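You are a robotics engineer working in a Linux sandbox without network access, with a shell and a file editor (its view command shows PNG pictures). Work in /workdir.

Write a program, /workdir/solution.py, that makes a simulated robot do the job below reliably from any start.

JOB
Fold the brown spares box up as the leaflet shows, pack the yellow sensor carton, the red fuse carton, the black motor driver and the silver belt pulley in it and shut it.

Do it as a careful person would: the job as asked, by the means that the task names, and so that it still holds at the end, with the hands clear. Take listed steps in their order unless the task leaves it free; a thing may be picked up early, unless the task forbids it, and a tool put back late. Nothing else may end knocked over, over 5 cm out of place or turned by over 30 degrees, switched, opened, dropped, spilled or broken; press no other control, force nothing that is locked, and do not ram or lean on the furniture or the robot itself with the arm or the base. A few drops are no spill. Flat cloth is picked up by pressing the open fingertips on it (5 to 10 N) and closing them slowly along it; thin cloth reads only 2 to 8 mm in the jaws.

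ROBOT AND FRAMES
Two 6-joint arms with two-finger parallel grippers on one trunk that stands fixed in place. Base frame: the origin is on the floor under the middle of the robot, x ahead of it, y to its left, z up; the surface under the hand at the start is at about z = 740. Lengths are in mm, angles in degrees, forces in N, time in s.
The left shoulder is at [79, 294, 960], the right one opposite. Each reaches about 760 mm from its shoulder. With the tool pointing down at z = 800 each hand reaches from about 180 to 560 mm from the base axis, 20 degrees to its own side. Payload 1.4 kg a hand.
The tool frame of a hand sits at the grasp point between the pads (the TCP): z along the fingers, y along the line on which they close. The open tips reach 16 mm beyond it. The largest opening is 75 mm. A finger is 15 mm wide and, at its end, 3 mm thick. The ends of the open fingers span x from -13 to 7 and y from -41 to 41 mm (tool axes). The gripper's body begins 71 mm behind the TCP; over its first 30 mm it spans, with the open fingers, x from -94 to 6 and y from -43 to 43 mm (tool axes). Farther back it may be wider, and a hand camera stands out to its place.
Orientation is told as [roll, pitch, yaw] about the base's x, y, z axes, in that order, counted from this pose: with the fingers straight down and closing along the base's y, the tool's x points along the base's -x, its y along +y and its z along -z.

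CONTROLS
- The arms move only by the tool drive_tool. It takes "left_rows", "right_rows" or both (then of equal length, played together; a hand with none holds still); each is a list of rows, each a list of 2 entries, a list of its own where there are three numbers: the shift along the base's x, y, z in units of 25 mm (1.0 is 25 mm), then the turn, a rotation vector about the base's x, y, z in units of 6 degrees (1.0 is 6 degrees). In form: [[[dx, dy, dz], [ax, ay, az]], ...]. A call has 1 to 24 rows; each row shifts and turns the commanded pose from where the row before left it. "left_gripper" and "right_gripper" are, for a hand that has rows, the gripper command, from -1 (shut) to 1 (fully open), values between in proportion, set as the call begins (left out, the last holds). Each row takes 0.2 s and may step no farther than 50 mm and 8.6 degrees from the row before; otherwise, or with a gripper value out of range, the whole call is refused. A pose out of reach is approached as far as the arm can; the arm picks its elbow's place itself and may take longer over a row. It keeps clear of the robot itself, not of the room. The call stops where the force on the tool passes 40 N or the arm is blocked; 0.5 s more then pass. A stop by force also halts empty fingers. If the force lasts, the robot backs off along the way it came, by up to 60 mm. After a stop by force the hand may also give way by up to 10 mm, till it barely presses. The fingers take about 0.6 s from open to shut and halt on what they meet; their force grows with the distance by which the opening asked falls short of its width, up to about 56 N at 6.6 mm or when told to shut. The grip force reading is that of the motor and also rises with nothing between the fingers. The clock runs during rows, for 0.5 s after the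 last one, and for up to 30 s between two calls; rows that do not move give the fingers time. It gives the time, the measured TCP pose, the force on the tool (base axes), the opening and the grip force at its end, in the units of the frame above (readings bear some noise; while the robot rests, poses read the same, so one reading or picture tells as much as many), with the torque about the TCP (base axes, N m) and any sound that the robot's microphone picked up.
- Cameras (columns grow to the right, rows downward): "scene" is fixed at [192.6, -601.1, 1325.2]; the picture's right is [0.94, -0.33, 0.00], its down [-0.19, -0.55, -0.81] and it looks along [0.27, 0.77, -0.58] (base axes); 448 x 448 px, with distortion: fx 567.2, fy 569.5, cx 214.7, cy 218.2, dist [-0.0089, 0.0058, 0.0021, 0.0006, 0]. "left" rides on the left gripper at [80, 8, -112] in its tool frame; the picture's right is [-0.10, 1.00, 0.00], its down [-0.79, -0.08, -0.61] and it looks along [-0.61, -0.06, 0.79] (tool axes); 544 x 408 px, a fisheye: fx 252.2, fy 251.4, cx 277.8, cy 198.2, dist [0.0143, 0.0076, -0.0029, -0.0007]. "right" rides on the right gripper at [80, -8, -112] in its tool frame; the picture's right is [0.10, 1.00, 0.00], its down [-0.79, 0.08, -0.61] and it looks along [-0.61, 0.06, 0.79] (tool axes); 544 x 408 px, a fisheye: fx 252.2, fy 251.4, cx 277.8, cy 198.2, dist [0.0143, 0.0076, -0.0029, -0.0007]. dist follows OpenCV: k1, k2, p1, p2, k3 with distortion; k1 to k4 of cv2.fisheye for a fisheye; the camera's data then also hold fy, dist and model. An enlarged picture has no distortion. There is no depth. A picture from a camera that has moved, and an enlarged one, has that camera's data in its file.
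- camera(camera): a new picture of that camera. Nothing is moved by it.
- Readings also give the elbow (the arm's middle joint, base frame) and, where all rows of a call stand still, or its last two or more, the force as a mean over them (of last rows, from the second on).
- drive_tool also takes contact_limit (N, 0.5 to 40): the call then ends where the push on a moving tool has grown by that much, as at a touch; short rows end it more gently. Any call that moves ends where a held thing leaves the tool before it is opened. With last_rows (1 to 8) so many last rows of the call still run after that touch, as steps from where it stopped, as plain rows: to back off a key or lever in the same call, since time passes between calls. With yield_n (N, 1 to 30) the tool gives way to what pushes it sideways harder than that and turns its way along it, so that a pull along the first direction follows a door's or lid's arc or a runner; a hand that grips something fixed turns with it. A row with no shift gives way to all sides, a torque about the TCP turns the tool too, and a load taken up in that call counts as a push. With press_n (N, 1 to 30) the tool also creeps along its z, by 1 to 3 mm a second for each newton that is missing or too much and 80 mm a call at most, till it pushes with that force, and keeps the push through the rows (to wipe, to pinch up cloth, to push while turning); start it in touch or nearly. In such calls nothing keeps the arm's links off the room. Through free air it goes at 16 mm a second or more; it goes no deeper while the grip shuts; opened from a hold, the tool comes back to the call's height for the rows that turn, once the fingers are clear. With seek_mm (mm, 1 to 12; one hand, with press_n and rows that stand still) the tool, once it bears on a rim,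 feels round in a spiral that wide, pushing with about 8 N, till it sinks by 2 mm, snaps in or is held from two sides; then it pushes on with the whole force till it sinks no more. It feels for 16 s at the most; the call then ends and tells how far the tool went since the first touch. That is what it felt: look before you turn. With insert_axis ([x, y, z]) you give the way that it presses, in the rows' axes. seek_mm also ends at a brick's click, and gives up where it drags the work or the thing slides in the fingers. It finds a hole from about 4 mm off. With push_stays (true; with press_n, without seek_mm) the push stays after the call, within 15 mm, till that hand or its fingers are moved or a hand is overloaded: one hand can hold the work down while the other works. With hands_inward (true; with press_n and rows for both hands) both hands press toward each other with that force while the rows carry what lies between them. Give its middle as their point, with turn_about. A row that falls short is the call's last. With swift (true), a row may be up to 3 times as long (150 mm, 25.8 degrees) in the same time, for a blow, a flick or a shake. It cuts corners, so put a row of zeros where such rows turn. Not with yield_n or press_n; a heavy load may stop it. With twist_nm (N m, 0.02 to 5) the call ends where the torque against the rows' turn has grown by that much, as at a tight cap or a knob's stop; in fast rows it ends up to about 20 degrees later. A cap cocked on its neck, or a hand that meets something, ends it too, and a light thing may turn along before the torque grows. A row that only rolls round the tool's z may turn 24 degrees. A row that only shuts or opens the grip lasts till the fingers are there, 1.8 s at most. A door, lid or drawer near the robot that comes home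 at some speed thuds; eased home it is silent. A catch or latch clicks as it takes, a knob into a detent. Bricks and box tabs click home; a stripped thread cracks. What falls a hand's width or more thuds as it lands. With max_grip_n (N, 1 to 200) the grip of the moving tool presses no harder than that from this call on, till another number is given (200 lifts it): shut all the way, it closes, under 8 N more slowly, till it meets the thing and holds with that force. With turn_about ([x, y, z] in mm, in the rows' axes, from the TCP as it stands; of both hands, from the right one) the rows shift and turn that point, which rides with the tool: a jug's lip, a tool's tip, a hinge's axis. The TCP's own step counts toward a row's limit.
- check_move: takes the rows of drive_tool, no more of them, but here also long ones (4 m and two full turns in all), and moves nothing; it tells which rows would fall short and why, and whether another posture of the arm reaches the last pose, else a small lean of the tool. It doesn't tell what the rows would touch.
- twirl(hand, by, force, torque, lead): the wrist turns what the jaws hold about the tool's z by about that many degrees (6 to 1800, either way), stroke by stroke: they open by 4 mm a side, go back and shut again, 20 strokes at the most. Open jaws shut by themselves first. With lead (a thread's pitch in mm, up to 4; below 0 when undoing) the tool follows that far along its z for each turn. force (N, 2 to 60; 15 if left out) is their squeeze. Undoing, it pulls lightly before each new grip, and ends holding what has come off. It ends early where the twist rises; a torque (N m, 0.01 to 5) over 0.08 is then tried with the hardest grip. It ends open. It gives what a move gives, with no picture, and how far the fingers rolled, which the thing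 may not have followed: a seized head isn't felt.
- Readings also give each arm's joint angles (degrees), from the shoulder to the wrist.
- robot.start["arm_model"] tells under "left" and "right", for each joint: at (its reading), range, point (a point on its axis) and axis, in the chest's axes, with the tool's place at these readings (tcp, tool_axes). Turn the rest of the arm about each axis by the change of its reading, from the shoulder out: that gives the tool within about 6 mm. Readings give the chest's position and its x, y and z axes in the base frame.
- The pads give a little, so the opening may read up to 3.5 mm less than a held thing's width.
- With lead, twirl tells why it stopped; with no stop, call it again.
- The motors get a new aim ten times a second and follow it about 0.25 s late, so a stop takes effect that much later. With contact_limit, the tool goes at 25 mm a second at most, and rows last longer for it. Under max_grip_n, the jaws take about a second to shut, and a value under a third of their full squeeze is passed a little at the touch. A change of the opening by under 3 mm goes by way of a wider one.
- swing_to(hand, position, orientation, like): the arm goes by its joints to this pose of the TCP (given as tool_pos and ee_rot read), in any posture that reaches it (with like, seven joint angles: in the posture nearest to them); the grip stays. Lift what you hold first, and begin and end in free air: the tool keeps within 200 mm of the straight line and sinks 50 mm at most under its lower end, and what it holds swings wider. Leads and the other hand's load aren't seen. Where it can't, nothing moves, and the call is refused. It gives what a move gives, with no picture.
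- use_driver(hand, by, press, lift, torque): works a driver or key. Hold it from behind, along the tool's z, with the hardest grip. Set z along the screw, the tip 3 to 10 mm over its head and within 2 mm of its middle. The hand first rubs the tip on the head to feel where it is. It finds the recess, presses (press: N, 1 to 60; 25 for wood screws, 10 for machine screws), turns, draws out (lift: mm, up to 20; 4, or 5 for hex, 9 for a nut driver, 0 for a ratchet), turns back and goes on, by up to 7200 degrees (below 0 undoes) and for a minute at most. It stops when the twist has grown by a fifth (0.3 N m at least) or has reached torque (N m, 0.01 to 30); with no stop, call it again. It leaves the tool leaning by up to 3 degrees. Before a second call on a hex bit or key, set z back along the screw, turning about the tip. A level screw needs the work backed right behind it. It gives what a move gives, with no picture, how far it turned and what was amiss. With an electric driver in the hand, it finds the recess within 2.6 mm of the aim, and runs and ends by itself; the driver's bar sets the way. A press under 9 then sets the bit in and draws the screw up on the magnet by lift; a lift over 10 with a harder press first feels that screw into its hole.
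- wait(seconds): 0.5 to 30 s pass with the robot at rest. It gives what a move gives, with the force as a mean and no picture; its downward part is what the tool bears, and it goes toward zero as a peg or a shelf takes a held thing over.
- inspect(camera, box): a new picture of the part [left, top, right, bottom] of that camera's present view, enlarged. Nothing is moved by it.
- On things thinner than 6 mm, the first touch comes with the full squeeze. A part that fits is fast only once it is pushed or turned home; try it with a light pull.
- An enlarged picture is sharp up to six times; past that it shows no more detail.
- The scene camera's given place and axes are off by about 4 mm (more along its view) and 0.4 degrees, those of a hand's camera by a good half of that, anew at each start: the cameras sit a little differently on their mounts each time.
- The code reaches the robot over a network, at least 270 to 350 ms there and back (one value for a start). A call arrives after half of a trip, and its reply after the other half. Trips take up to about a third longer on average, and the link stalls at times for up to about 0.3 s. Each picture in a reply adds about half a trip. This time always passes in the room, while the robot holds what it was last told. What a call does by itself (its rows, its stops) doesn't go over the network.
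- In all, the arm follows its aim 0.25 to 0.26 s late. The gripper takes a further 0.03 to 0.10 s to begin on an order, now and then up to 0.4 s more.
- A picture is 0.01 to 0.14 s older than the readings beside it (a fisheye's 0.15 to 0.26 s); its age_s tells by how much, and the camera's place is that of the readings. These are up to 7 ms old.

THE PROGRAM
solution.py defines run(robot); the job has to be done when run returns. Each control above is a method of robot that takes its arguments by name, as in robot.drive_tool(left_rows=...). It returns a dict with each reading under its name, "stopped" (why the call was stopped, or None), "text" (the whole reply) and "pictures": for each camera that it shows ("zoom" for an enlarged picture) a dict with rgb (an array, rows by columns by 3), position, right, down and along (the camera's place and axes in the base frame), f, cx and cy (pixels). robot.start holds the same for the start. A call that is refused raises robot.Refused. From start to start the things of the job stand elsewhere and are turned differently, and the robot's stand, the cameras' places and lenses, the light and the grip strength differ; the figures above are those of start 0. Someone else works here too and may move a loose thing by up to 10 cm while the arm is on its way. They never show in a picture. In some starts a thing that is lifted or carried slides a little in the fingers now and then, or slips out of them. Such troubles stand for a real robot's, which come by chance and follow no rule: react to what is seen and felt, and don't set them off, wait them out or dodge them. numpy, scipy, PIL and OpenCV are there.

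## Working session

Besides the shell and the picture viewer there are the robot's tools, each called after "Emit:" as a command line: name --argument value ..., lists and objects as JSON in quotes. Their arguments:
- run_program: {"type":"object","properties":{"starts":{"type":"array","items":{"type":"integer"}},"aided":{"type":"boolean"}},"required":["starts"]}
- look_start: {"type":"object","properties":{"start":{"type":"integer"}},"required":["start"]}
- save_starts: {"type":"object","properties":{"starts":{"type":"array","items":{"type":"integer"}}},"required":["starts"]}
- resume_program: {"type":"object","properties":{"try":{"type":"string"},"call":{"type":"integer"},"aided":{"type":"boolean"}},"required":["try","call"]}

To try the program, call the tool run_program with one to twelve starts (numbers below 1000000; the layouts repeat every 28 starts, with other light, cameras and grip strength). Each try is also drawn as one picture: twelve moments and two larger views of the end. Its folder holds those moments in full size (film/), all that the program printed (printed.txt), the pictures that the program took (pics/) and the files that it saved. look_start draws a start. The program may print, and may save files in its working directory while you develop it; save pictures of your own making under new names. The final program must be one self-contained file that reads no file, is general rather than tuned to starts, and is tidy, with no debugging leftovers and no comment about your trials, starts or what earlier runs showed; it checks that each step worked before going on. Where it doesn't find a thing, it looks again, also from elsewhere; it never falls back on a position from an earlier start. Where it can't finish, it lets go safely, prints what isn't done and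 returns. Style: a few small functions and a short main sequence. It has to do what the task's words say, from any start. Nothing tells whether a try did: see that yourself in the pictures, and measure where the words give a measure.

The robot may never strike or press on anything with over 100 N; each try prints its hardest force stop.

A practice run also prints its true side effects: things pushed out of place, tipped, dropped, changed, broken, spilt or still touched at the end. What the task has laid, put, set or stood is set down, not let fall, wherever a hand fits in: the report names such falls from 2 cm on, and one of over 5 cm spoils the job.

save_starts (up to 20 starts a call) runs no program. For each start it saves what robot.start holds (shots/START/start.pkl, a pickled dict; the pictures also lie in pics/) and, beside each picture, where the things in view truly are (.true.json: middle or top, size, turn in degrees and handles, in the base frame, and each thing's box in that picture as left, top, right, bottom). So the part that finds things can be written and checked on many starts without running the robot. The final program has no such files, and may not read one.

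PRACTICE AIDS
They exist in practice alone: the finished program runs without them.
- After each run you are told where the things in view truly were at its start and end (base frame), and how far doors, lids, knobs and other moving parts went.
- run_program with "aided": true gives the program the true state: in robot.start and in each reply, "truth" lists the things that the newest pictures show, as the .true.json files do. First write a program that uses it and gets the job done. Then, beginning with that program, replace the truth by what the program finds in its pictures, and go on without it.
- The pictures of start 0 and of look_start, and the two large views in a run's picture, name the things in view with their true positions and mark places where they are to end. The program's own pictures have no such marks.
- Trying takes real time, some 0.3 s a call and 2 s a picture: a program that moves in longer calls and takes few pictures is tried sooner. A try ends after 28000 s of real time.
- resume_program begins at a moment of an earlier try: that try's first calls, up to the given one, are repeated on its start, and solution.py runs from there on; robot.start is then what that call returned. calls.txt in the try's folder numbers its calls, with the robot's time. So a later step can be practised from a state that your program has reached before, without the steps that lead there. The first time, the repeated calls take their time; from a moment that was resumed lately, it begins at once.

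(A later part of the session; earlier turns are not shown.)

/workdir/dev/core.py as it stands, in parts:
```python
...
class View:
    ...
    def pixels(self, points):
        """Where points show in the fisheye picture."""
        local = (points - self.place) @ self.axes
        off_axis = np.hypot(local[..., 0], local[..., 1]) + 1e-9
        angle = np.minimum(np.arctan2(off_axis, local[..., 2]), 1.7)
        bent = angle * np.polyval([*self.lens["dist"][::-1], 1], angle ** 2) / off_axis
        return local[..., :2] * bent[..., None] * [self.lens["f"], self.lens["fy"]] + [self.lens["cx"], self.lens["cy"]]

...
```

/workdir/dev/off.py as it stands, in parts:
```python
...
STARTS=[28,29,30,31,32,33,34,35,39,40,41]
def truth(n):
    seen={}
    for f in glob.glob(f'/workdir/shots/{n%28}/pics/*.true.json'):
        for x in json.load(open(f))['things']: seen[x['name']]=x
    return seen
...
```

```bash
cd /workdir && cat src/e_fold.py
```

```text
# ---------------------------------------------------------------------------- folding

OWN_SIDE = {"left": 1, "right": -1}
OTHER = {"left": "right", "right": "left"}
CORNER = np.array([6.6, 0, 15.5])   # of the fingertips, on the camera's side
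WALL = 54                           # height of the folded box
HOLD = 19
SETTING_TIME = 4                    # for which a crease is held bent, so that it springs back less
CARD_IN_JAWS = 1.0                  # the opening reads more than this with card between the fingers


def abreast(hand, pitch, lean=0.0):
    """Jaws along u and the camera on the hand's own side, leaning to that side by pitch and toward u by lean."""
    return stance(90 * OWN_SIDE[hand], pitch, lean * OWN_SIDE[hand])


def waiting(hand, distance=100):
    """Where a hand has a good view of the box."""
    return Way((0, distance * OWN_SIDE[hand], 115), abreast(hand, 10))


def stand_by(cell, hands=HANDS, gap=75):
    cell.move({hand: [waiting(hand, 155)] for hand in hands}, dict.fromkeys(hands, gap))


def press_ways(spot, axes, force):
    """Ways that bring shut fingers down on a spot of the card and press it with a force."""
    return [Way((*spot[:2], max(75, spot[2] + 35)), axes, CORNER), Way(spot + 13 * UP, axes, CORNER),
            Way(spot, axes, CORNER, pace=5), Way(spot, axes, CORNER, -force * UP / 2), Way(spot, axes, CORNER, -force * UP)]


BLANK_SPOTS = {"left": [(0, 160), (60, 160), (110, 100)], "right": [(0, -290), (50, -285), (100, -220)]}
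TRAY_SPOTS = {"left": [(0, 35)], "right": [(0, -215)]}


def slide(cell, target, spots):
    """Drags the card by two spots, under the fingertips, to a pose (x, y, yaw)."""
    start = cell.state[POSE].copy()
    down, along, up = {}, {}, {}
    for hand in HANDS:
        paths = [[turn(UP * yaw) @ [*spot, CARD] + [x, y, 0] for x, y, yaw in np.linspace(start, target, 7)] for spot in spots[hand]]
        path, axes = max(paths, key=lambda p: min(p[0][0], 240)), abreast(hand, 10)
        down[hand] = press_ways(path[0], axes, 7)
        along[hand] = [Way(b, axes, CORNER, 3.6 * (b - a) / (np.linalg.norm(b - a) + 0.5) - 7 * UP, 20) for a, b in zip(path, path[1:])]
        up[hand] = [Way(path[-1], axes, CORNER, -7 * UP), Way(path[-1], axes, CORNER), Way(path[-1] + 72 * UP, axes, CORNER)]
    for ways in down, along, up:
        cell.move(ways, dict.fromkeys(HANDS, 0), frame=BASE_FRAME)
    cell.forget(POSE, target, [15, 15, 5])


def place_card(cell, target, spots):
    """Slides the card until it lies where both hands can work round it."""
    for _ in range(4):
        miss = target - cell.state[POSE]
        if (np.abs(miss) < [9, 15, 4]).all():
            return
        stand_by(cell)
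        slide(cell, target, spots)
        stand_by(cell)
        cell.look("left", leeway=10)
        cell.look("right")


def holding(hand, lean):
    """Jaws along v and the camera toward the robot, leaning to the hand's own side."""
    return stance(180 + 20 * OWN_SIDE[hand], 0, lean * OWN_SIDE[hand])


class Holder:
    """A hand that pins the card to the mat at a spot."""

    def __init__(self, hand, u, v, axes, force, height=CARD):
        self.hand, self.spot = hand, np.array([u, v, height])
        self.ways = press_ways(self.spot, axes, force)

    def hover(self):
        return {self.hand: self.ways[:1]}

    def press(self):
        return {self.hand: self.ways[1:]}

    def brace(self, force):
        return {self.hand: [self.ways[-1]._replace(force=self.ways[-1].force + force)]}

    def release(self):
        return {self.hand: self.ways[2::-1]}


class Leaf:
    """A panel whose parent lies flat, and the hands that fold it up; lift is the force this takes at its rim."""

    SPAN = 40

    def __init__(self, name, hand, holder, length, lift, pitch):
        self.name, self.hand, self.holder, self.length, self.lift, self.pitch = name, hand, holder, length, lift, pitch
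        self.outward, self.deepest = PANELS[name].outward, max(0.3 * length, 15)
        self.outer = V * np.sign(self.axes(0)[:, 1] @ self.outward)
        self.nail, self.pad = CORNER - 2.3 * self.outer, CORNER + self.SPAN / 2 * self.outer

    def axes(self, lean):
        """Jaws across the crease, leaning toward it."""
        if self.outward[0]:
            return abreast(self.hand, self.pitch, -self.outward[0] * lean)
        return stance(180, self.pitch, -self.outward[1] * lean)

    def rim(self, along, angle):
        """The lower edge of the rim at a crease angle, and the panel's direction and normal."""
        crease = np.cross(self.outward, UP)
        radial, normal = turn(crease * angle) @ self.outward, turn(crease * angle) @ UP
        hinge = self.outward * PANELS[self.name].hinge + np.abs(crease) * along + UP * CARD / 2
        return hinge + radial * self.length - normal * CARD / 2, radial, normal

    def beside(self, along, height, lean=5, tip=CORNER, force=(0, 0, 0), pace=30):
        return Way(self.rim(along, 0)[0] + 17 * self.outward + height * UP, self.axes(lean), tip, force, pace)

    def landing(self, along, lean, tip):
        """Ways that set a fingertip on the mat beside the flat panel."""
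        return [*[self.beside(along, 32, lean, tip)] * 2, self.beside(along, 14, lean, tip, pace=10),
                self.beside(along, 0, lean, tip, pace=4), *[self.beside(along, 0, lean, tip, -4 * UP)] * 2]

    def land(self, cell, along, lean, tip):
        """Feels for the mat, and returns how much higher than known it lies."""
        ways = self.landing(along, lean, tip)
        cell.move({self.hand: ways}, hold=0)
        return -cell.miss(self.hand, ways[-1])[2] * UP

    def pry(self, cell, along, push):
        """Pushes the flat rim toward the other hand with shut fingers, and carries it up by friction."""
        raised, rim = self.land(cell, along, 4, self.nail), self.rim(along, 0)[0]
        line = (self.holder.spot - rim) * [1, 1, 0]
        inward = line / -(line @ self.outward)
        ways = [Way(rim + raised, self.axes(4), self.nail, max(push, 7) * inward - down * UP, 10) for down in (3, 3, 3, 2)]
        cell.move({self.hand: ways, **self.holder.brace(-0.8 * push * inward)})
        if cell.miss(self.hand, ways[0]) @ self.outward < 10:
            ways = []
            for angle in range(0, 43, 4):
                rim, _, normal = self.rim(along, angle)
                force = turn(np.cross(self.outward, UP) * angle) @ inward * push + self.lift * min(angle / 13, 1) * normal
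                ways.append(Way(rim + raised, self.axes(np.clip(angle - 14, 4, 16)), self.nail, force))
            cell.move({self.hand: ways})
        cell.move({self.hand: [self.beside(along, 40), self.beside(along, 75)], **self.holder.brace(0)})

    def sweep(self, along, first, last, undercut):
        """Ways on which the outer finger, leaning outward, leads the raised panel round its crease."""
        flush, ways = 90 - undercut, []
        depth = np.clip(self.rim(along, first)[0][2] - 2, 4, self.deepest)
        for angle in np.linspace(first + 4, last, int(last - first) // 8 + 1):
            rim, radial, normal = self.rim(along, angle)
            reach = np.interp(angle, [flush - self.length / 3, flush + 20], [depth, self.deepest])
            force = np.interp(angle, [first, first + 35], [0.75, 1]) * normal - np.interp(angle, [25, 70], [1.25, 0]) * radial
            ways.append(Way(rim - reach * self.rim(along, max(angle, flush))[1], self.axes(-undercut), self.pad, force * self.lift))
        return ways

    def felt_angle(self, cell):
        """The crease's angle, if the panel touches the outer fingertip."""
        tip = cell.tip(self.hand, self.pad)
        return np.arctan2(tip[2] - CARD / 2, tip @ self.outward - PANELS[self.name].hinge) / RAD

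    def flatten(self, cell, along, way):
        """Pushes the panel on from the upright, as hard as that takes, and presses it flat on its parent."""
        force, angle = self.lift, self.felt_angle(cell)
        for _ in range(10):
            if angle > 127:
                break
            rim, radial, _ = self.rim(along, min(angle + 25, 142))
            way = way._replace(point=rim - self.deepest * radial, force=force * self.rim(along, angle + 15)[2], pace=6)
            cell.move({self.hand: [way]}, hold=0)
            before, angle = angle, self.felt_angle(cell)
            force += 1.2 * (angle < before + 12)
        ways = []
        for angle, force in zip(range(136, 177, 10), np.linspace(6, 17, 5)):
            rim, radial, _ = self.rim(along, angle)
            ways.append(way._replace(point=rim - 13 * radial, force=force * self.rim(along, np.clip(angle, 146, 172))[2], pace=30))
        cell.move({self.hand: ways, **self.holder.brace(0)}, hold=3)
        cell.pause(SETTING_TIME)
        rim, radial, _ = self.rim(along, 120)
        cell.move({self.hand: [ways[2]._replace(force=(0, 0, 0)), Way(rim - self.deepest * radial, way.axes, way.tip)]}, hold=0)

    def lead(self, cell, along, flat):
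        """Leads the raised panel upright, or on till it lies flat, and lets it spring back."""
        first, last = min(cell.angle(self.name), 80), 98 if flat else 92
        choices = {undercut: self.landing(along, -undercut, self.pad) + self.sweep(along, first, last, undercut) for undercut in (15, 10, 5, 0)}
        undercut = cell.feasible(self.hand, choices)
        ways, start = self.sweep(along, first, last, undercut), self.rim(along, first)[0]
        free = Way(start + 17 * self.outward, ways[0].axes, self.pad, pace=12)
        if start[2] > self.deepest + 5:
            entry = [free._replace(point=free.point + height * UP) for height in (20, 20, -self.deepest)]
        else:
            skim = self.land(cell, along, -undercut, self.pad) + UP * np.clip(start[2] - 6, 1, 4)
            entry = [free._replace(point=self.rim(along, 0)[0] + off * self.outward + skim, pace=5) for off in (17, 17, -5)]
            entry += [entry[-1]._replace(force=-1.25 * self.lift * self.outward - UP)] * 2
        cell.move({self.hand: entry + ways, **self.holder.brace(3 * self.outward)})
        if flat and self.felt_angle(cell) < 135:
            self.flatten(cell, along, ways[-1])
        away = ways[-1]._replace(point=ways[-1].point + 35 * self.outward + 25 * UP, force=(0, 0, 0))
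        cell.move({self.hand: [away, self.beside(along, 75)], **self.holder.brace(0)})

    def fold_up(self, cell, pry_at, along, flat, enough):
        """Folds the panel, again and again until it stays up far enough."""
        hand, holder = self.hand, self.holder
        cell.move({hand: [self.beside(pry_at, 75)], **holder.hover()}, dict.fromkeys(HANDS, 0))
        cell.look(holder.hand, leeway=3)
        cell.move(holder.press())
        cell.look(hand, leeway=5)
        for push in np.array([2.05, 2.3, 1.8, 2.15, 1.9, 2.3]) * self.lift:
            if cell.angle(self.name) < 12:
                cell.move({}, {hand: 0}, hold=2)
                self.pry(cell, pry_at, push)
                cell.expect(self.name, 10, 7)
                cell.look(hand, leeway=8)
                if self.rim(along, cell.angle(self.name))[0][2] < 3:
                    continue
            cell.move({}, {hand: self.SPAN}, hold=2)
            self.lead(cell, along, flat)
            for name in NAMES:
                if PANELS[name].parent == self.name:
                    cell.expect(name, -35 if flat else 10, 15)
            cell.look(hand, [self.name], leeway=6)
            if cell.angle(self.name) > enough:
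                return
        raise Trouble(f"the {self.name} does not come up")


def raise_side(cell, sign):
    hand = "left" if sign > 0 else "right"
    own, holder = OWN_SIDE[hand], OTHER[hand]
    holder = Holder(holder, -44 if sign > 0 else 33, -26 * own, holding(holder, 29), HOLD)
    side = "far" if sign > 0 else "near"
    Leaf(side + " side", hand, holder, 50.5, 4.0, 33).fold_up(cell, 0, 20 * own, True, 84)
    cell.move(holder.release())


def on_panel(cell, name, point, angles):
    """Box-frame place of a point of a panel, and the panel's turn, were some creases at other angles."""
    turns, shifts = folded([angles.get(crease, cell.angle(crease)) for crease in NAMES])
    k = NAMES.index(name)
    return turns[k] @ point + shifts[k], turns[k]


def ear_ways(cell, name, hand, azimuth, first, last):
    """Ways on which the jaws twist an ear in, holding its side wall upright, and ease it back to where it will rest."""
    sign, end = np.sign(PANELS[name].outline[0])
    reach = 42 if azimuth * end > 0 else 33
    ways = []
    for angle in *np.linspace(first, last, 11), 0.8 * last, 0.6 * last - 4:
        point = on_panel(cell, name, (sign * 110, end * (73 + reach), CARD / 2), {name: min(angle, 146), PANELS[name].parent: 90})[0]
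        lean = turn(U * OWN_SIDE[hand] * np.interp(angle, [10, 70], [-14, 0])) @ turn(V * -6 * sign)
        ways.append(Way(point, lean @ stance(azimuth + sign * end * angle)))
    return ways


def turn_ear_in(cell, name, hand):
    """Takes an ear loosely between the fingers and twists it in as far as the wrist goes."""
    sign, end = np.sign(PANELS[name].outline[0])
    lasts = [last for last in (154, 144, 134, 64, 52, 40, 28) if last > cell.angle(name) + 45]
    choices = {(last, ahead, azimuth): ear_ways(cell, name, hand, azimuth, cell.angle(name) + ahead, last)
               for last in lasts for ahead in (0, 12, 24) for azimuth in (90, -90)}
    ways = choices[cell.feasible(hand, choices)]
    top = on_panel(cell, name, (sign * 124, end * 110, CARD / 2), {})[0]
    start, rest = ways[0]._replace(point=np.r_[top[:2], ways[0].point[2]]), ways[-1]
    cell.move({hand: [start._replace(point=start.point + 42 * UP)] * 2 + [start._replace(pace=14)]}, {hand: 46})
    cell.move({}, {hand: 7}, hold=2)
    cell.move({hand: [ways[0]._replace(pace=6), *ways[1:-2]]})
    cell.pause(SETTING_TIME)
    cell.move({hand: ways[-2:]}, hold=0)
    cell.move({hand: [rest, rest, rest._replace(point=rest.point + 40 * UP, pace=20), waiting(hand)]}, {hand: 30})


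def pinch_ear(cell, name):
    """Pushes a back ear on and pinches it flat against its side wall, so that it stays clear of the back wall."""
    sign = np.sign(PANELS[name].outline[0][0])

    def astride(u, v, height=32, pace=8):
        return Way((sign * u, v, height), abreast("right", 20), (-6, 0, 15.5), pace=pace)

    behind = -88 - 35 * max(np.cos(cell.angle(name) * RAD), 0)
    cell.move({"right": [astride(71, behind, 80, 30)] * 2 + [astride(71, behind, pace=14), astride(71, -46)]}, {"right": 44})
    cell.move({"right": [astride(82, -44, pace=4)]}, {"right": 0}, hold=3)
    cell.pause(SETTING_TIME)
    cell.move({"right": [astride(71, -46, pace=4), astride(71, -85), astride(71, -85, 80, 20), waiting("right")]}, {"right": 44})


def turn_ears_in(cell, end):
    worker = "left" if end == "front" else "right"
    holder = Holder(OTHER[worker], 0, 162 if end == "back" else -170, abreast(OTHER[worker], 22), 16)
    cell.move({worker: [waiting(worker)], **holder.hover()}, {holder.hand: 0})
    cell.move(holder.press())
    names = [f"{side} {end} ear" for side in ("far", "near")]
    cell.look(worker, names, leeway=5)
    for name in names:
        for _ in range(4):
            if cell.angle(name) > 62:
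                break
            turn_ear_in(cell, name, worker)
            cell.expect(PANELS[name].parent, cell.angle(PANELS[name].parent), 5)
            cell.look(worker, [name])
    cell.move(holder.release())


def roll_over(cell, leaf):
    """Rolls the inner wall over the ears with one finger while the other backs the front wall, then pinches it home."""
    span, ways = 35, []
    # front wall, roll beyond it, inward and downward force: the wall is drawn off the ears as the roll meets them
    stages = [(cell.angle("front wall"), 0, 0.5, -0.5), (70, 0, 1, -0.3), (88, 3, 1.2, 0), (91, 25, 2.8, 1.2), (91, 48, 3.5, 3),
              (91, 66, 2.5, 4.2), (90, 80, 1, 5), (88, 95, 0, 6), (88, 110, -0.5, 7), (90, 125, -0.5, 7), (90, 138, -0.5, 7)]
    for wall, over, inward, down in stages:
        angles = {"front wall": wall, "wall top": over * 0.6, "inner wall": over * 0.4}
        point = on_panel(cell, "inner wall", (0, 134.3 + np.interp(over, [90, 135], [27, 32]), 0), angles)[0]
        axes = leaf.axes(np.interp(over, [80, 135], [-26, -10]))
        ways.append(Way(point, axes, CORNER - (span / 2 + 1.5) * leaf.outer, -inward * V - down * UP, 9))
    outside = ways[0]._replace(point=ways[0].point + 32 * V, force=(0, 0, 0), pace=30)
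    cell.move({leaf.hand: [outside._replace(point=outside.point + 25 * UP), outside]}, {leaf.hand: span})
    cell.move({leaf.hand: ways}, hold=0)
    pinch_roll(cell, leaf)


def pinch_roll(cell, leaf):
    """Squeezes the roll shut, then rubs the inner wall down with a light grip until its tabs click into their slots."""
    hand, clicks = leaf.hand, cell.clicks

    def astride(v, height, lean, down=0):
        return Way((0, v, height), leaf.axes(lean), CORNER, -down * UP, 3)

    cell.move({hand: [astride(66, 21, 0, 3)._replace(pace=5)]}, {hand: 25})
    cell.move({OTHER[hand]: leaf.holder.release()[OTHER[hand]] + [waiting(OTHER[hand], 155)]})
    for squeeze in (11, 16, 8, 13):
        cell.move({hand: [astride(67, 12, 6, 3), astride(67, 12, 6)]}, {hand: 30}, hold=2, max_grip_n=200)
        cell.move({hand: [astride(75, 16, 4)]}, {hand: 0}, hold=3)
        cell.move({hand: [astride(73, 16, 0, 3)]}, {hand: 0}, hold=2, max_grip_n=squeeze)
        cell.move({hand: [astride(75, 12, 8, 12), astride(78, 7, 18, 17)]}, hold=3)
        cell.move({hand: [astride(73, 10, 4)]}, hold=0)
        if cell.clicks >= clicks + 2:
            break
    cell.move({hand: [astride(73, 10, 4)] * 2 + [astride(73, 80, 0)._replace(pace=30), waiting(hand)]}, {hand: 44}, max_grip_n=200)


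def press_roll(cell, hand):
    """Presses on the rolled wall's top, which seats the tabs."""
    ways = press_ways(np.array([0, 77, WALL]), abreast(hand, 0), 22)
    cell.move({hand: ways[:1]}, {hand: 6})
    cell.move({hand: ways[1:]}, hold=3)
    cell.move({hand: [*ways[2::-1], waiting(hand)]})


def raise_front(cell):
    holder = Holder("right", -4, -38, holding("right", 24), 18)
    leaf = Leaf("front wall", "left", holder, 105.3, 2.3, 15)
    leaf.fold_up(cell, 0, 0, False, 25)
    roll_over(cell, leaf)


def raise_wing(cell, sign):
    holder = Holder("left", *((-40, -182) if sign > 0 else (52, -168)), holding("left", 29), HOLD)
    Leaf("far wing" if sign > 0 else "near wing", "right", holder, 42.8, 4.0, 33).fold_up(cell, -205, -225, True, 85)
    cell.move(holder.release())


def raise_flap(cell):
    holder = Holder("left", -10, -175, holding("left", 25), HOLD)
    Leaf("flap", "right", holder, 41.2, 4.6, 15).fold_up(cell, 0, 0, True, 85)
    cell.move(holder.release())
```

```bash
cd /workdir && cat src/g_lid.py; cat build.sh; cat solution.py; cat dev/dbg.py dev/off.py dev/coll.py; cat lg mont.py
```

```text
# ---------------------------------------------------------------------------- the lid

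def lid_angles(back, total, flap=0):
    return {"back wall": back, "lid": total - back, "flap": flap}


def lid_total(cell):
    """The angle by which the lid has turned, from 0 when flat to 180 when shut."""
    return cell.angle("back wall") + cell.angle("lid")


def lift_lid(cell, last=72, end_flap=35):
    """Holds the box by its front wall, and draws the lid up by its flap so that it stays off the mat."""
    hold, ways = Way((0, 73, 28), stance(180, 10), pace=15), []
    for total in np.linspace(lid_total(cell), last, 9):
        flap = np.interp(total, [0, last], [85, end_flap])
        point = on_panel(cell, "flap", (0, -288, CARD / 2), lid_angles(0.9 * total, total, flap))[0]
        force = turn(-U * total) @ (UP - np.interp(total, [5, 25], [0, 4]) * V) * min(total / 8, 1)
        ways.append(Way(point, stance(180, 10, total + flap - 90), force=force, pace=16))
    grips = {"left": hold, "right": ways[0]}
    cell.move({hand: [way._replace(point=way.point + 60 * UP, pace=30)] * 2 + [way] for hand, way in grips.items()}, {"left": 44, "right": 64})
    cell.move({"left": [hold._replace(force=-5 * UP)]}, dict.fromkeys(HANDS, 0), hold=4)
    cell.move({"right": ways, "left": [hold._replace(force=2 * V - 5 * UP)]})
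    cell.pause(SETTING_TIME)
    rest = ways[4]._replace(force=(0, 0, 0))
    cell.move({"right": [*ways[-2:4:-1], rest], "left": [hold]})
    cell.move({"right": [rest] * 3 + [rest._replace(point=rest.point + 55 * UP)],
               "left": [hold] * 3 + [hold._replace(point=hold.point + 60 * UP, pace=30), waiting("left", 130)]}, dict.fromkeys(HANDS, 60))


def cradle(cell, total, push=0.0):
    """The right hand's way: its upper finger turns the lid, and in the end its lower one backs the back wall."""
    lean = np.interp(total, [140, 158, 180], [46, 33, 12])
    back = np.interp(total, [lid_total(cell), 135], [cell.angle("back wall"), 90])
    corner = on_panel(cell, "lid", (0, -270, 0), lid_angles(back, total))[0]
    depth = np.interp(total, [65, 120, 160, 180], [45, 76, 74, 68])
    force = turn(-U * total) @ UP * np.interp(total, [60, 130], [0.8, 2]) + push * V
    point = corner + depth * turn(-U * max(total, 105 - lean)) @ V
    return Way(np.maximum(point, [0, -999, 80 * np.sin(lean * RAD) + 8]), stance(180, 5, -lean), CORNER + 39.5 * V, force, 14)


def fingertip(point, force=(0, 0, 0), pace=8):
    """The left hand's way, with shut fingers that lean away from the front of the box."""
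    return Way(point, stance(180, 5, 28), CORNER - 2.3 * V, force, pace)


def stop(push=0.0):
    return fingertip((0, 78.5, 42), -push * V)


def bring_lid_over(cell, last=156):
    totals = np.linspace(lid_total(cell), 125, 10)
    ways = [cradle(cell, total) for total in totals]
    behind = ways[0]._replace(point=ways[0].point - 55 * V, force=(0, 0, 0), pace=30)
    cell.move({"right": [behind._replace(point=behind.point + 80 * UP), behind],
               "left": [fingertip((0, 110, 80), pace=30), fingertip((0, 95, 42), pace=20), stop()]}, {"left": 0, "right": 75})
    cell.move({"right": ways, "left": [stop(0.5)]})
    cell.move({"right": [cradle(cell, 135, 2)], "left": [stop(2.5)]})
    cell.move({"right": [cradle(cell, 140, 3)], "left": [stop(3.5)]})
    cell.move({"right": [cradle(cell, total, 3) for total in np.linspace(146, last, 3)]})
    cell.move({"right": [cradle(cell, last)], "left": [stop(), fingertip((0, 125, 50), pace=20), fingertip((0, 125, 95), pace=20)]})


def tuck(cell, total, flap, push):
    point, axes = on_panel(cell, "flap", (0, -292, 0), lid_angles(90, total, flap))
    return fingertip(point, push * axes[:, 2])


def tuck_flap(cell):
    """Takes the lid by a fingertip on its flap, bends the flap in and leads it down inside the front wall."""
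    first, total = cell.angle("flap"), lid_total(cell)
    push = (125 - first) / 14
    landing = [tuck(cell, total - 9, first, 0), tuck(cell, total, first + 5, 0.5)]
    cell.move({"left": [landing[0]._replace(point=landing[0].point + 30 * V, pace=20), *landing]})
    cell.move({"left": [tuck(cell, 156, flap, push * part) for flap, part in zip(np.linspace(first + 20, 114, 4), (0.3, 0.55, 0.8, 1))],
               "right": [cradle(cell, 156, part * push) for part in (0.3, 0.55, 0.8, 1)]})
    cell.move({"left": [tuck(cell, 164, 114, push), tuck(cell, 172, 110, push)], "right": [cradle(cell, 164, push), cradle(cell, 174, push)]})
    cell.move({"left": [tuck(cell, 170, 90, 0), fingertip((0, 95, 75))], "right": [cradle(cell, 176, 1)]})


def press_lid(cell):
    ways = press_ways(np.array([0, 48, WALL]), stance(180, 5, 15), 6)
    cell.move({"left": [ways[0]._replace(point=(0, 90, 105)), ways[0]._replace(point=(0, 48, 105)), ways[1]._replace(pace=6), *ways[2:]],
               "right": [cradle(cell, 176, 1)]})
    cell.pause(SETTING_TIME)
    away = cradle(cell, 172)
    cell.move({"right": [away._replace(point=away.point + 50 * UP - 30 * V, force=(0, 0, 0)), waiting("right", 155)]})
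    cell.move({"left": [*ways[2::-1], waiting("left", 130)]})
#!/bin/bash
cat /workdir/src/[a-z]_*.py > /workdir/dev/core.py
import sys; sys.path.insert(0,'/workdir/dev')
from dbg import *
class Rec:
    def __init__(s,r): s.r=r; s.start=r.start; s.Refused=r.Refused; s.log=[r.start]
    def __getattr__(s,k):
        def f(**kw):
            out=getattr(s.r,k)(**kw); s.log.append(out); return out
        return f
def run(robot):
    robot=Rec(robot); c=cell_for(robot)
    c.swing('left',(320,190,170),stance(170)); c.swing('right',(320,-130,170),stance(190)); c.find_blank('left'); c.look('right')
    c.move({'left':[Way((440,220,140),stance(180,25))],'right':[Way((440,-140,140),stance(180,25))]},hold=2,frame=BASE_FRAME)
    c.look('left'); c.look('right')
    pickle.dump(robot.log,open('rec.pkl','wb'))
import pickle, time, re, numpy as np, cv2
from core import *
import core
np.set_printoptions(precision=1,suppress=True,linewidth=200)
def log(*a):
    with open('log.txt','a') as f: print(*a,file=f)
def I(v): return '('+','.join('%d'%round(x) for x in v)+')'
def overlay(view,state,path=None,scale=1.5):
    im=cv2.resize(view.lens['rgb'][...,::-1],None,fx=scale,fy=scale)
    for y in view.pixels(placed(state,RIM[0],RIM[2])[0]): cv2.circle(im,tuple(int(c) for c in (y+.5)*scale),0,(255,255,0),-1)
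    if path: cv2.imwrite(path,im)
    return im
def short(n): return ''.join(w[0] for w in n.replace('right','near').replace('left','far').replace('lid wing','g').replace('wing','g').replace('lid flap','flap').split()).upper()
class Dev(Cell):
    trace=False; n=0
    def truth(s,r):
        t=r.get('truth') or []; last=s.__dict__.setdefault('last',{}); out=[]
        for x in t:
            if 'now' in x and 'spares' in x['name']:
                k=short(x['name'][17:])
                if abs(x['now']-last.get(k,0))>1.9: last[k]=x['now']; out.append('%s=%.0f'%(k,x['now']))
            elif x['name']=='brown spares box':
                p=np.array([*x['centre'],(x['yaw']%360)-180,x['tilt']])
                if np.abs(p-last.get('pose',0)).max()>1.9: last['pose']=p; out.append(I(p))
        return ' '.join(out)
    def move(s,ways,gaps=None,hold=1,frame=None,**kw):
        if s.trace and len(ways)==1:
            (h,ws),=ways.items()
            if len(ws)>s.trace:
                for i in range(0,len(ws),s.trace): s.move({h:ws[i:i+s.trace]},gaps,0,frame)
                return
        try: Cell.move(s,ways,gaps,hold,frame,**kw)
        except Trouble as e:
            log('TROUBLE',e,[l[:200] for l in s.reply['text'].split('\n') if 'short' in l]); raise
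        o,F=frame or box_frame(s.state); o2,F2=box_frame(s.state)
        snd=[]
        log('t%.0f'%s.reply['t'],*['%s%se%s%s'%(h[0],I(w[-1].point),I((o2+F2@s.tip(h,w[-1].tip)-o)@F-w[-1].point),(' g%.2g'%s.gap(h) if .5<s.gap(h)<74 else '')+(' b%.1f'%s.borne(h) if s.arms[h].spring.any() else '')) for h,w in ways.items() if len(w)],s.truth(s.reply),*snd)
    def drive(s,*a):
        r=Cell.drive(s,*a)
        if s.reply['stopped']: log('[blocked]' if 'blocked' in s.reply['stopped'] else '[left tool]')
        for l in s.reply['text'].split('\n'):
            if re.search('sound|heard|click|thud',l): log('SOUND',l[:150],[k for k in s.reply if 'sound' in k])
        return r
    def update(s,hand,view,guess,leeway):
        b=s.state.copy(); Cell.update(s,hand,view,guess,leeway); s.n+=1
        overlay(view,s.state,'pics/fit%03d.jpg'%s.n)
        log(' L%d'%s.n,hand[0],view.agreeing,I(s.state[POSE]),*['%s=%.0f'%(short(n),a) for n,a,o in zip(NAMES,s.state[ANGLES],s.__dict__.setdefault('seen',np.zeros(len(NAMES)))) if abs(a-o)>1.9]); s.seen=s.state[ANGLES].copy()
        return view
    def zoom(s,pt=(0,0,20),half=170):
        o,F=box_frame(s.state); pic=s.scene; d=o+F@pt-pic['position']; z=d@pic['along']
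        x=d@pic['right']/z*pic['f']+pic['cx']; y=d@pic['down']/z*pic['f']+pic['cy']; k=half/z*pic['f']
        r=s.robot.inspect(camera='scene',box=[int(max(0,x-k)),int(max(0,y-k)),int(min(448,x+k)),int(min(448,y+k))]); log('  zoom',s.truth(r))
    def note(s,n,v): pass
    def snap(s,h): log('  snap',s.truth(s.robot.camera(camera=h)))
    def keep(s,name):
        s.ncalls=s.robot.n
        pickle.dump({k:v for k,v in s.__dict__.items() if k not in('robot','reply')},open(name+'.pkl','wb')); log('KEEP',name,'call',s.robot.n)
class Count:
    def __init__(s,r): s.r=r; s.n=0; s.start=r.start; s.Refused=r.Refused
    def __getattr__(s,k):
        def f(**kw):
            out=getattr(s.r,k)(**kw); s.n+=1; return out
        return f
def cell_for(robot,path=None,n0=0):
    robot=Count(robot)
    import os; os.makedirs('pics',exist_ok=True)
    if path is None:
        c=Dev(robot); c.scene={k:v for k,v in robot.start['pictures']['scene'].items() if k!='rgb'}; return c
    import glob; r,n=path.split('/')
    c=Dev.__new__(Dev); c.__dict__.update(pickle.load(open(glob.glob(f'/workdir/runs/{r}_*/{n}.pkl')[0],'rb'))); c.robot=robot; c.reply=robot.start; c.n=0; c.trace=False; c.clicks=0; [a.limits.__setitem__((2,0),LEAST_ELBOW) for a in c.arms.values()]; robot.n=getattr(c,'ncalls',n0)
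    return c
def true_tip(c,h,tip):
    """tip place from the hand's picture, the box taken as known"""
    keep=c.state.copy(),c.doubt.copy()
    view=View(c.robot.camera(camera=h)['pictures'][h],c.arms[h].cast)
    c.doubt=np.eye(len(c.state))*1e-4; c.forget(FAULTS[h][REMAINDER],0,[15,15,15,5,5,5])
    best=None
    for dz in (0,10,20):
        for dx in (-10,0,10):
            g=c.state.copy(); g[FAULTS[h][REMAINDER]]=[dx,0,dz,0,0,0]; f=c.fit(h,view,g,0)
            if best is None or f.agreeing>best.agreeing: best=f
    c.aim_camera(h,view,best.state); c.n+=1; overlay(view,best.state,'pics/fit%03d.jpg'%c.n)
    p,R=c.arms[h].true_pose(c.joints(h),best.state[FAULTS[h]]); o,F=box_frame(c.state)
    out='cam%d %s rem%s'%(best.agreeing,I((p+R@tip-o)@F),best.state[FAULTS[h][REMAINDER]].round(1))
    c.state,c.doubt=keep
    return out
def play(c,h):
    """true less read joint angles from the hand's picture, beyond the model, and the gravity loads"""
    keep=c.state.copy(),c.doubt.copy(); arm=c.arms[h]
    view=View(c.robot.camera(camera=h)['pictures'][h],arm.cast)
    c.doubt=np.eye(len(c.state))*1e-4; c.forget(FAULTS[h][REMAINDER],0,[1.5,1.5,1.5,.1,.1,.1]); k=FAULTS[h][:6]; c.forget(k,c.state[k],[.3,.4,.4,6,6,3])
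    best=None
    for a in (0,3,-3,6):
        for b in (0,3,-3):
            g=c.state.copy(); g[k[3]]+=a; g[k[4]]+=b; f=c.fit(h,view,g,0)
            if best is None or f.agreeing>best.agreeing: best=f
    q=c.joints(h); place,axes,rates,piv=arm.forward(q); m=place-axes@[44,0,100]
    loads=np.array([np.cross(m-piv[j],-0.0118*UP)@rates[3:,j] for j in (3,4,5)])
    out=best.agreeing,(best.state-keep[0])[k],loads,q-arm.joints
    c.state,c.doubt=keep
    return out
import sys,pickle,glob,json; sys.path.insert(0,'/workdir/dev')
import numpy as np, cv2
from core import *
np.set_printoptions(precision=1,suppress=True,linewidth=200)
class Play:
    def __init__(s,log): s.start=log[0]; s.it=iter(log[1:])
    def __getattr__(s,k): return lambda **kw: next(s.it)
STARTS=[28,29,30,31,32,33,34,35,39,40,41]
def truth(n):
    seen={}
    for f in glob.glob(f'/workdir/shots/{n%28}/pics/*.true.json'):
        for x in json.load(open(f))['things']: seen[x['name']]=x
    return seen
def survey_of(n):
    c=Cell(Play(pickle.load(open(f'/workdir/runs/080_start{n}/rec.pkl','rb'))))
    c.swing('left',(320,190,170),stance(170)); c.swing('right',(320,-130,170),stance(190)); vs=[c.find_blank('left'),c.look('right')]
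    c.move({'left':[Way((440,220,140),stance(180,25))],'right':[Way((440,-140,140),stance(180,25))]},hold=2,frame=BASE_FRAME)
    vs+=[c.look('left'),c.look('right')]
    return c,vs
import pickle,numpy as np
from core import *
_st=pickle.load(open('/workdir/shots/9/start.pkl','rb')); ARMS={h:Arm(h,_st) for h in HANDS}
def links(h,p,R):
    a=ARMS[h]; q=a.inverse(p,R)
    if q is None: return None
    p,R,Jm,pt=a.forward(q); ax=Jm[3:].T
    def fr(o,x,y): x=unit(x-y*(x@y)); return o,np.stack([x,y,np.cross(x,y)],1)
    c=p+R@[-44,0,-166.6]; z=R[:,2]; out=unit(np.cross(ax[3],-z)); 
    return [(p,R*[1,1 if h=='left' else -1,1]),fr(c,np.cross(ax[3],unit(pt[3]-c-ax[3]*((pt[3]-c)@ax[3]))),ax[3]),fr(pt[3],pt[3]-pt[2],ax[3]),fr(pt[2],pt[2]-pt[1],ax[3])]
def centres(F,L,S): return np.array([F[l][0]+F[l][1]@s[:3] for l,s in zip(L,S)])
try: L_,S_=pickle.load(open('/workdir/dev/spheres.pkl','rb'))
except Exception: pass
def clearance(a,b):
    A,B=centres(links('left',*a),L_,S_),centres(links('right',*b),L_,S_)
    d=np.linalg.norm(A[:,None]-B,axis=-1)-S_[:,3][:,None]-S_[:,3]; k=np.unravel_index(d.argmin(),d.shape)
    return d.min(),k
G=np.array([(6,43,-71,0),(6,-43,-71,0),(-94,43,-71,0),(-94,-43,-71,0),(6,43,-101,0),(6,-43,-101,0),(-94,43,-101,0),(-94,-43,-101,0),(-44,0,-130,30),(-44,0,-160,30),(85,8,-120,18),(0,0,10,7),(-20,0,-30,15)],float)
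def plate(a):
    A=a[0]+G[:,:3]@a[1].T
    return (np.hypot(np.maximum(A[:,0]-155,0),np.maximum(A[:,2]-880,0))+np.minimum(A[:,0]-155,0)*(A[:,2]<880)-G[:,3]).min()
class Dry(Cell):
    """runs the actions without a robot and notes the least clearances"""
    def __init__(s,pose):
        class R: start=_st
        Cell.__init__(s,R); s.state[POSE]=pose; s.notes=[]; s.gaps=dict.fromkeys(HANDS,75)
        for h,y in (('left',200),('right',-140)):
            a=s.arms[h]; a.command=np.array([330,y,880.]),abreast(h,10); a.joints=a.inverse(*a.command); a.goal=*a.command,np.zeros(3)
    def look(s,h,creases=(),leeway=0):
        for n in creases: s.expect(n,(-38 if len(creases)>1 else 25 if s.angle(n)<0 and ('near' in n) else 72) if n.endswith(" ear") else 45 if "wall" in n else 90)
        class V: agreeing=100
        return V
    def gap(s,h): return s.gaps[h]
    def pause(s,*a): pass
    dwell=0
    def zoom(s,*a): pass
    def keep(s,*a): pass
    def snap(s,*a): pass
    def tip(s,h,tip=(0,0,15.5)):
        p,R,_=s.arms[h].goal; o,F=box_frame(s.state); return (p+R@tip-o)@F
    def miss(s,h,w): return np.zeros(3)
    clicks=0
    def move(s,ways,gaps=None,hold=1,frame=None,**kw):
        frame=frame or box_frame(s.state); P={}; sl=99
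        for h in HANDS:
            a=s.arms[h]; p,R=a.command; P[h]=[(p,R)]
            P[h]+=within_rows(a.command,a.commands(ways.get(h,[]),*frame,s.state[FAULTS[h]])); a.command=P[h][-1]
            if len(P[h])>1: sl=min([sl]+[a.slack(a.inverse(*x)) for x in P[h][1::3]])
        n=max(map(len,P.values())); c=[]
        for i in list(range(1,n,2))+[n-1]:
            x=[P[h][min(i,len(P[h])-1)] for h in HANDS]; k=clearance(*x); c.append((k[0],min(map(plate,x)),*k[1]))
        g=[s.arms[h].goal[:2] for h in HANDS]; c=np.array(c)
        k=clearance(*g); k=(k[0],*k[1]) if k[0]<c[:,0].min() else c[c[:,0].argmin(),[0,2,3]]; s.notes.append((k[0],c[:,1].min(),sl,n,k[1],k[2]))
POSES=[(350,70,0),(325,70,0),(395,50,0),(340,50,-10),(340,90,10),(330,130,30)]
def dry(name,f,poses=POSES[:1]+POSES[2:]):
    out=[]
    for p in poses:
        c=Dry(p)
        try: f(c); N=np.array(c.notes); out.append('%3.0f@%d(%d,%d) %3.0f@%d %2.0f'%(N[:,0].min(),N[:,0].argmin(),*N[N[:,0].argmin(),4:],N[:,1].min(),N[:,1].argmin(),N[:,2].min()))
        except Trouble as e: out.append('REACH@%d %s'%(len(c.notes),str(e).split()[1]))
    print('%-22s'%name,' | '.join(out))
#!/bin/bash
d=$(ls -d /workdir/runs/* | tail -1); echo $d; sed 's/  */ /g; s/ *$//' $d/log.txt | tail -n ${1:-1000} | tr '\n' '|'; echo; ls $d/pics 2>/dev/null | grep zoom.png | sed 's/.png//' | tr '\n' ' '
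#!/usr/bin/env python3
"""mont.py cols scale files... -> tmp/a.png"""
import sys, os
from PIL import Image, ImageDraw
cols=int(sys.argv[1]); sc=float(sys.argv[2]); fs=sys.argv[3:]
ims=[Image.open(f).convert('RGB') for f in fs]
w=int(max(i.size[0] for i in ims)*sc); h=int(max(i.size[1] for i in ims)*sc)
rows=(len(ims)+cols-1)//cols
M=Image.new('RGB',(w*cols,h*rows))
for k,(f,im) in enumerate(zip(fs,ims)):
    im=im.resize((int(im.size[0]*sc),int(im.size[1]*sc)),Image.LANCZOS)
    ImageDraw.Draw(im).text((3,2),os.path.basename(f)[:-4],fill=(255,255,0))
    M.paste(im,((k%cols)*w,(k//cols)*h))
M.save('/workdir/tmp/a.png')
```

View /workdir/start0/pics/000_scene.png

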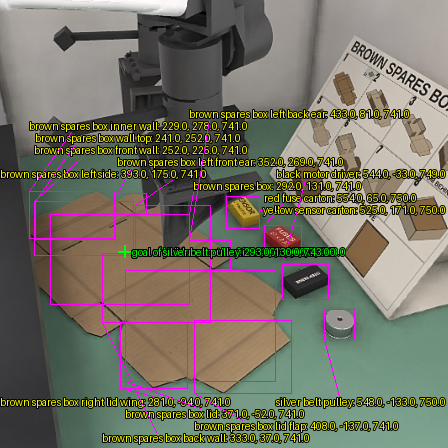

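```bash
cd /workdir && cat tmp/items.py; python3 tmp/items.py; ls tmp | head -80; cat tmp/t6.py tmp/t7.py tmp/grid.py
```

```text
import json,glob
for n in range(14):
    seen={}
    for f in glob.glob(f'shots/{n}/pics/*.true.json'):
        d=json.load(open(f)); d=d if isinstance(d,list) else d.get('things',d)
        for x in d: seen[x['name']]=x
    print(n,*['%s(%d,%d,%d)'%(k.split()[0][:3],*x['centre'][:2],x['yaw']) for k,x in seen.items() if k in('brown spares box','yellow sensor carton','red fuse carton','black motor driver','silver belt pulley')], '|', [k for k in seen if 'spares box' not in k and k not in('yellow sensor carton','red fuse carton','black motor driver','silver belt pulley')])
print({k:x.get('size') for k,x in seen.items() if 'spares box ' not in k})
0 bro(292,131,-157) yel(525,171,-87) red(554,65,-74) bla(544,-33,-169) sil(548,-133,9) | []
1 bro(411,50,166) yel(604,112,-110) red(580,247,125) bla(607,-100,-81) sil(600,-18,37) | []
2 bro(350,-41,153) yel(515,234,-26) red(556,-49,-132) bla(563,-129,174) sil(467,-233,10) | []
3 bro(372,113,141) yel(584,162,25) red(583,-48,180) bla(570,-255,-167) sil(564,50,-166) | []
4 bro(284,63,178) yel(443,269,-93) red(472,111,179) bla(540,26,141) sil(563,-193,159) | ['yellow plug', 'yellow lead']
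5 bro(415,0,169) yel(631,-34,14) red(623,75,43) bla(603,-148,-166) sil(553,-315,-90) | ['yellow plug']
6 bro(303,-52,165) yel(493,223,-103) red(535,74,16) bla(527,-67,125) sil(494,-179,97) | []
7 bro(272,97,-154) yel(525,206,90) red(516,-243,-143) bla(501,15,132) sil(518,-130,120) | ['yellow lead', 'yellow plug']
8 bro(341,157,-167) yel(568,211,4) red(578,-61,-129) bla(530,-191,4) sil(590,90,-145) | ['yellow plug', 'yellow lead']
9 bro(354,124,170) yel(570,225,67) red(559,81,-37) bla(539,-68,-92) sil(473,-204,125) | ['yellow lead', 'yellow plug']
10 bro(367,24,157) yel(565,170,21) red(617,71,158) bla(631,-19,-92) sil(624,-140,-59) | ['yellow plug', 'yellow lead']
11 bro(253,208,-127) yel(332,390,-52) red(440,315,-149) bla(533,214,132) sil(583,93,-177) | []
12 bro(324,17,146) yel(512,217,-22) red(534,-28,-83) bla(511,-107,36) sil(425,-218,-117) | ['yellow lead', 'yellow plug']
13 bro(269,139,-179) yel(388,397,-24) red(529,251,48) bla(501,38,144) sil(530,-85,28) | ['yellow lead', 'yellow plug']
{'brown spares box': [168.0, 153.0, 3.0], 'yellow sensor carton': [75.0, 32.0, 20.0], 'red fuse carton': [50.0, 36.0, 20.0], 'black motor driver': [62.0, 42.0, 19.0], 'silver belt pulley': [39.0, 39.0, 20.0], 'yellow lead': None, 'yellow plug': [13.0, 13.0, 46.0]}
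a.png
b.png
body.pkl
c.py
col.py
e_fold_v1.py
err.pkl
err.py
err2.py
err3.py
f04.png
f06.png
f08.png
f09.png
f10.png
f11.png
f12.png
f13.png
f14.png
f15.png
f16.png
f17.png
f18.png
f19.png
f20.png
f21.png
f22.png
f23.png
f24.png
f25.png
f26.png
f27.png
f28.png
f29.png
f30.png
f31.png
f32.png
f33.png
f34.png
f35.png
f36.png
f37.png
f38.png
f39.png
f40.png
f41.png
f42.png
f43.png
f44.png
f45.png
f46.png
f47.png
f48.png
f49.png
f50.png
f51.png
fing.py
fing2.py
fitcoll.py
fr.py
fr2.py
full.py
g0.log
g1.log
grid.py
grid0.pkl
grid1.pkl
it2.py
items.py
lag.py
lay.py
lid1.py
m28.png
m29.png
m30.png
m31.png
m32.png
m33.png
m34.png
m35.png
import sys; sys.path.insert(0,'dev')
from coll import *
P=[(380,70,0),(400,55,-4),(415,62,2)]
for s in (1,-1): dry('wing%d'%s,lambda c:raise_wing(c,s),P)
dry('flap',raise_flap,P)
dry('wall',raise_front,P)
for s in (1,-1): dry('side%d'%s,lambda c:raise_side(c,s),P)
import sys; sys.path.insert(0,'dev')
from coll import *
P=[(345,60,0),(330,70,-4),(380,50,4)]
def all_(c):
    for n in NAMES:
        if n not in('floor','back wall','lid'): c.expect(n,90)
    lift_lid(c); c.expect('back wall',28); c.expect('lid',3); c.expect('flap',60); bring_lid_over(c); tuck_flap(c); press_lid(c)
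    print(np.array(c.notes)[:,:4].round().astype(int).T)
dry('lid',all_,P)
import sys,os; sys.path.insert(0,'dev'); os.environ['OMP_NUM_THREADS']='1'
from coll import *
def ears(end):
    def f(c):
        for n in('far side','near side'): c.expect(n,92)
        turn_ears_in(c,end)
        if end=='back':
            for n in('far back ear','near back ear'): pinch_ear(c,n)
    return f
def lid(c):
    for n in NAMES:
        if n not in('floor','back wall','lid'): c.expect(n,90)
    lift_lid(c); c.expect('back wall',28); c.expect('lid',3); c.expect('flap',60); bring_lid_over(c); c.expect('back wall',90); c.expect('lid',64); tuck_flap(c); press_lid(c)
STEPS={'far':lambda c:raise_side(c,1),'near':lambda c:raise_side(c,-1),'fear':ears('front'),'bear':ears('back'),'front':raise_front,'nwing':lambda c:raise_wing(c,-1),'fwing':lambda c:raise_wing(c,1),'flap':raise_flap,'lid':lid}
out={}
for k in list(STEPS)[int(sys.argv[1])::2]:
  for yaw in (-20,0,20):
    for x in (365,390,415):
        for y in (-20,30,80,130,180,230):
            c=Dry((x,y,yaw))
            try: STEPS[k](c); N=np.array(c.notes); r=N[:,:3].min(0)
            except Trouble as e: r=None
            out[k,yaw,x,y]=r
  pickle.dump(out,open(f'tmp/grid{sys.argv[1]}.pkl','wb'))
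```

```bash
cd /workdir && cat > tmp/s1.py <<'E'
import sys; sys.path.insert(0,'/workdir/dev')
from off import *
S=pickle.load(open('/workdir/tmp/survey.pkl','rb'))
rows=[]
for n in (28,31,39):
    c,vs=S[n]
    rows.append(np.hstack([v.lens['rgb'][...,::-1] for v in vs]))
cv2.imwrite('/workdir/tmp/a.png',cv2.resize(np.vstack(rows),None,fx=.8,fy=.8,interpolation=cv2.INTER_AREA))
E
python3 tmp/s1.py
```

```text
(no output)
```

View /workdir/tmp/a.png

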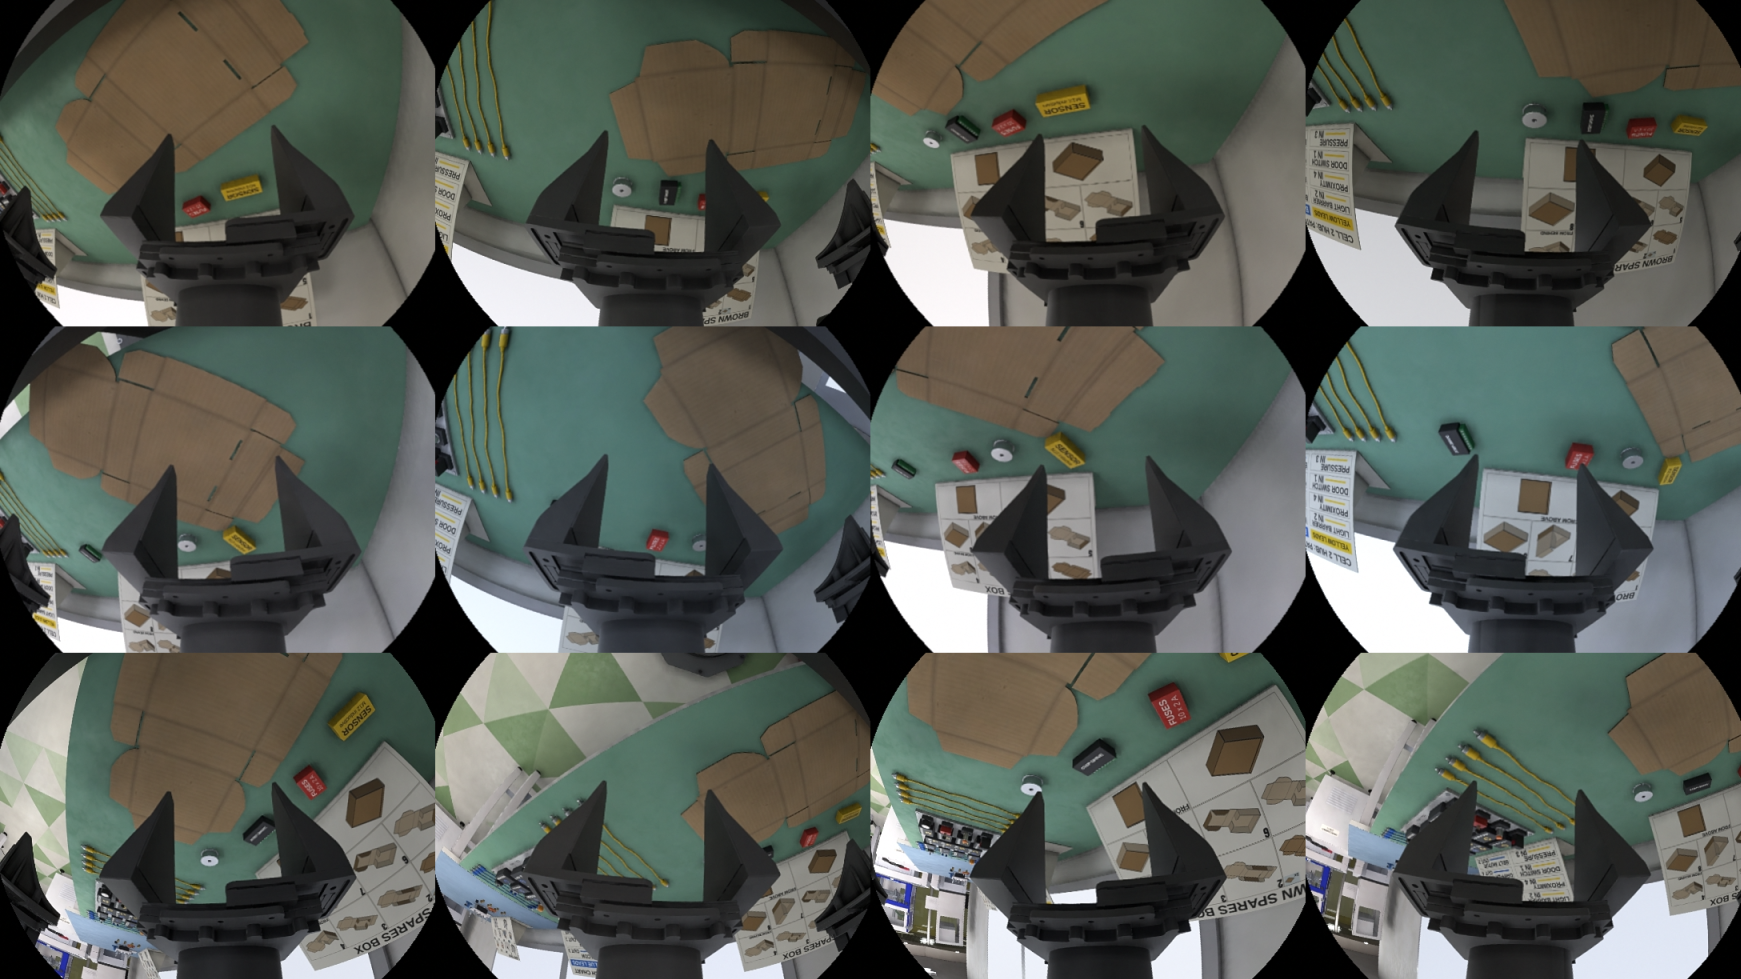

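```bash
cd /workdir && cat > tmp/s2.py <<'E'
import sys; sys.path.insert(0,'/workdir/dev')
from off import *
S=pickle.load(open('/workdir/tmp/survey.pkl','rb'))
N=['yellow sensor carton','red fuse carton','black motor driver','silver belt pulley','silver belt pulley']
print({n:set(tuple(truth(k)[n]['size']) for k in range(14)) for n in N})
rows=[]
for j,name in enumerate(N):
    row=[]
    for n in STARTS:
        c,vs=S[n]; t=truth(n)[name]; p=np.array(t['centre'],float)
        vs=sorted(vs,key=lambda v:np.linalg.norm(v.place-p))
        v=vs[j==4]; px=v.pixels(p[None])[0]
        row.append(cv2.resize(cv2.getRectSubPix(v.lens['rgb'][...,::-1].copy(),(80,80) if j<3 else (54,54),tuple(map(float,px))),(160,160),interpolation=cv2.INTER_CUBIC))
    rows.append(np.hstack(row))
cv2.imwrite('/workdir/tmp/a.png',np.vstack(rows))
E
python3 tmp/s2.py
```

```text
{'yellow sensor carton': {(75.0, 32.0, 20.0)}, 'red fuse carton': {(50.0, 36.0, 20.0)}, 'black motor driver': {(62.0, 42.0, 19.0)}, 'silver belt pulley': {(39.0, 39.0, 20.0)}}
```

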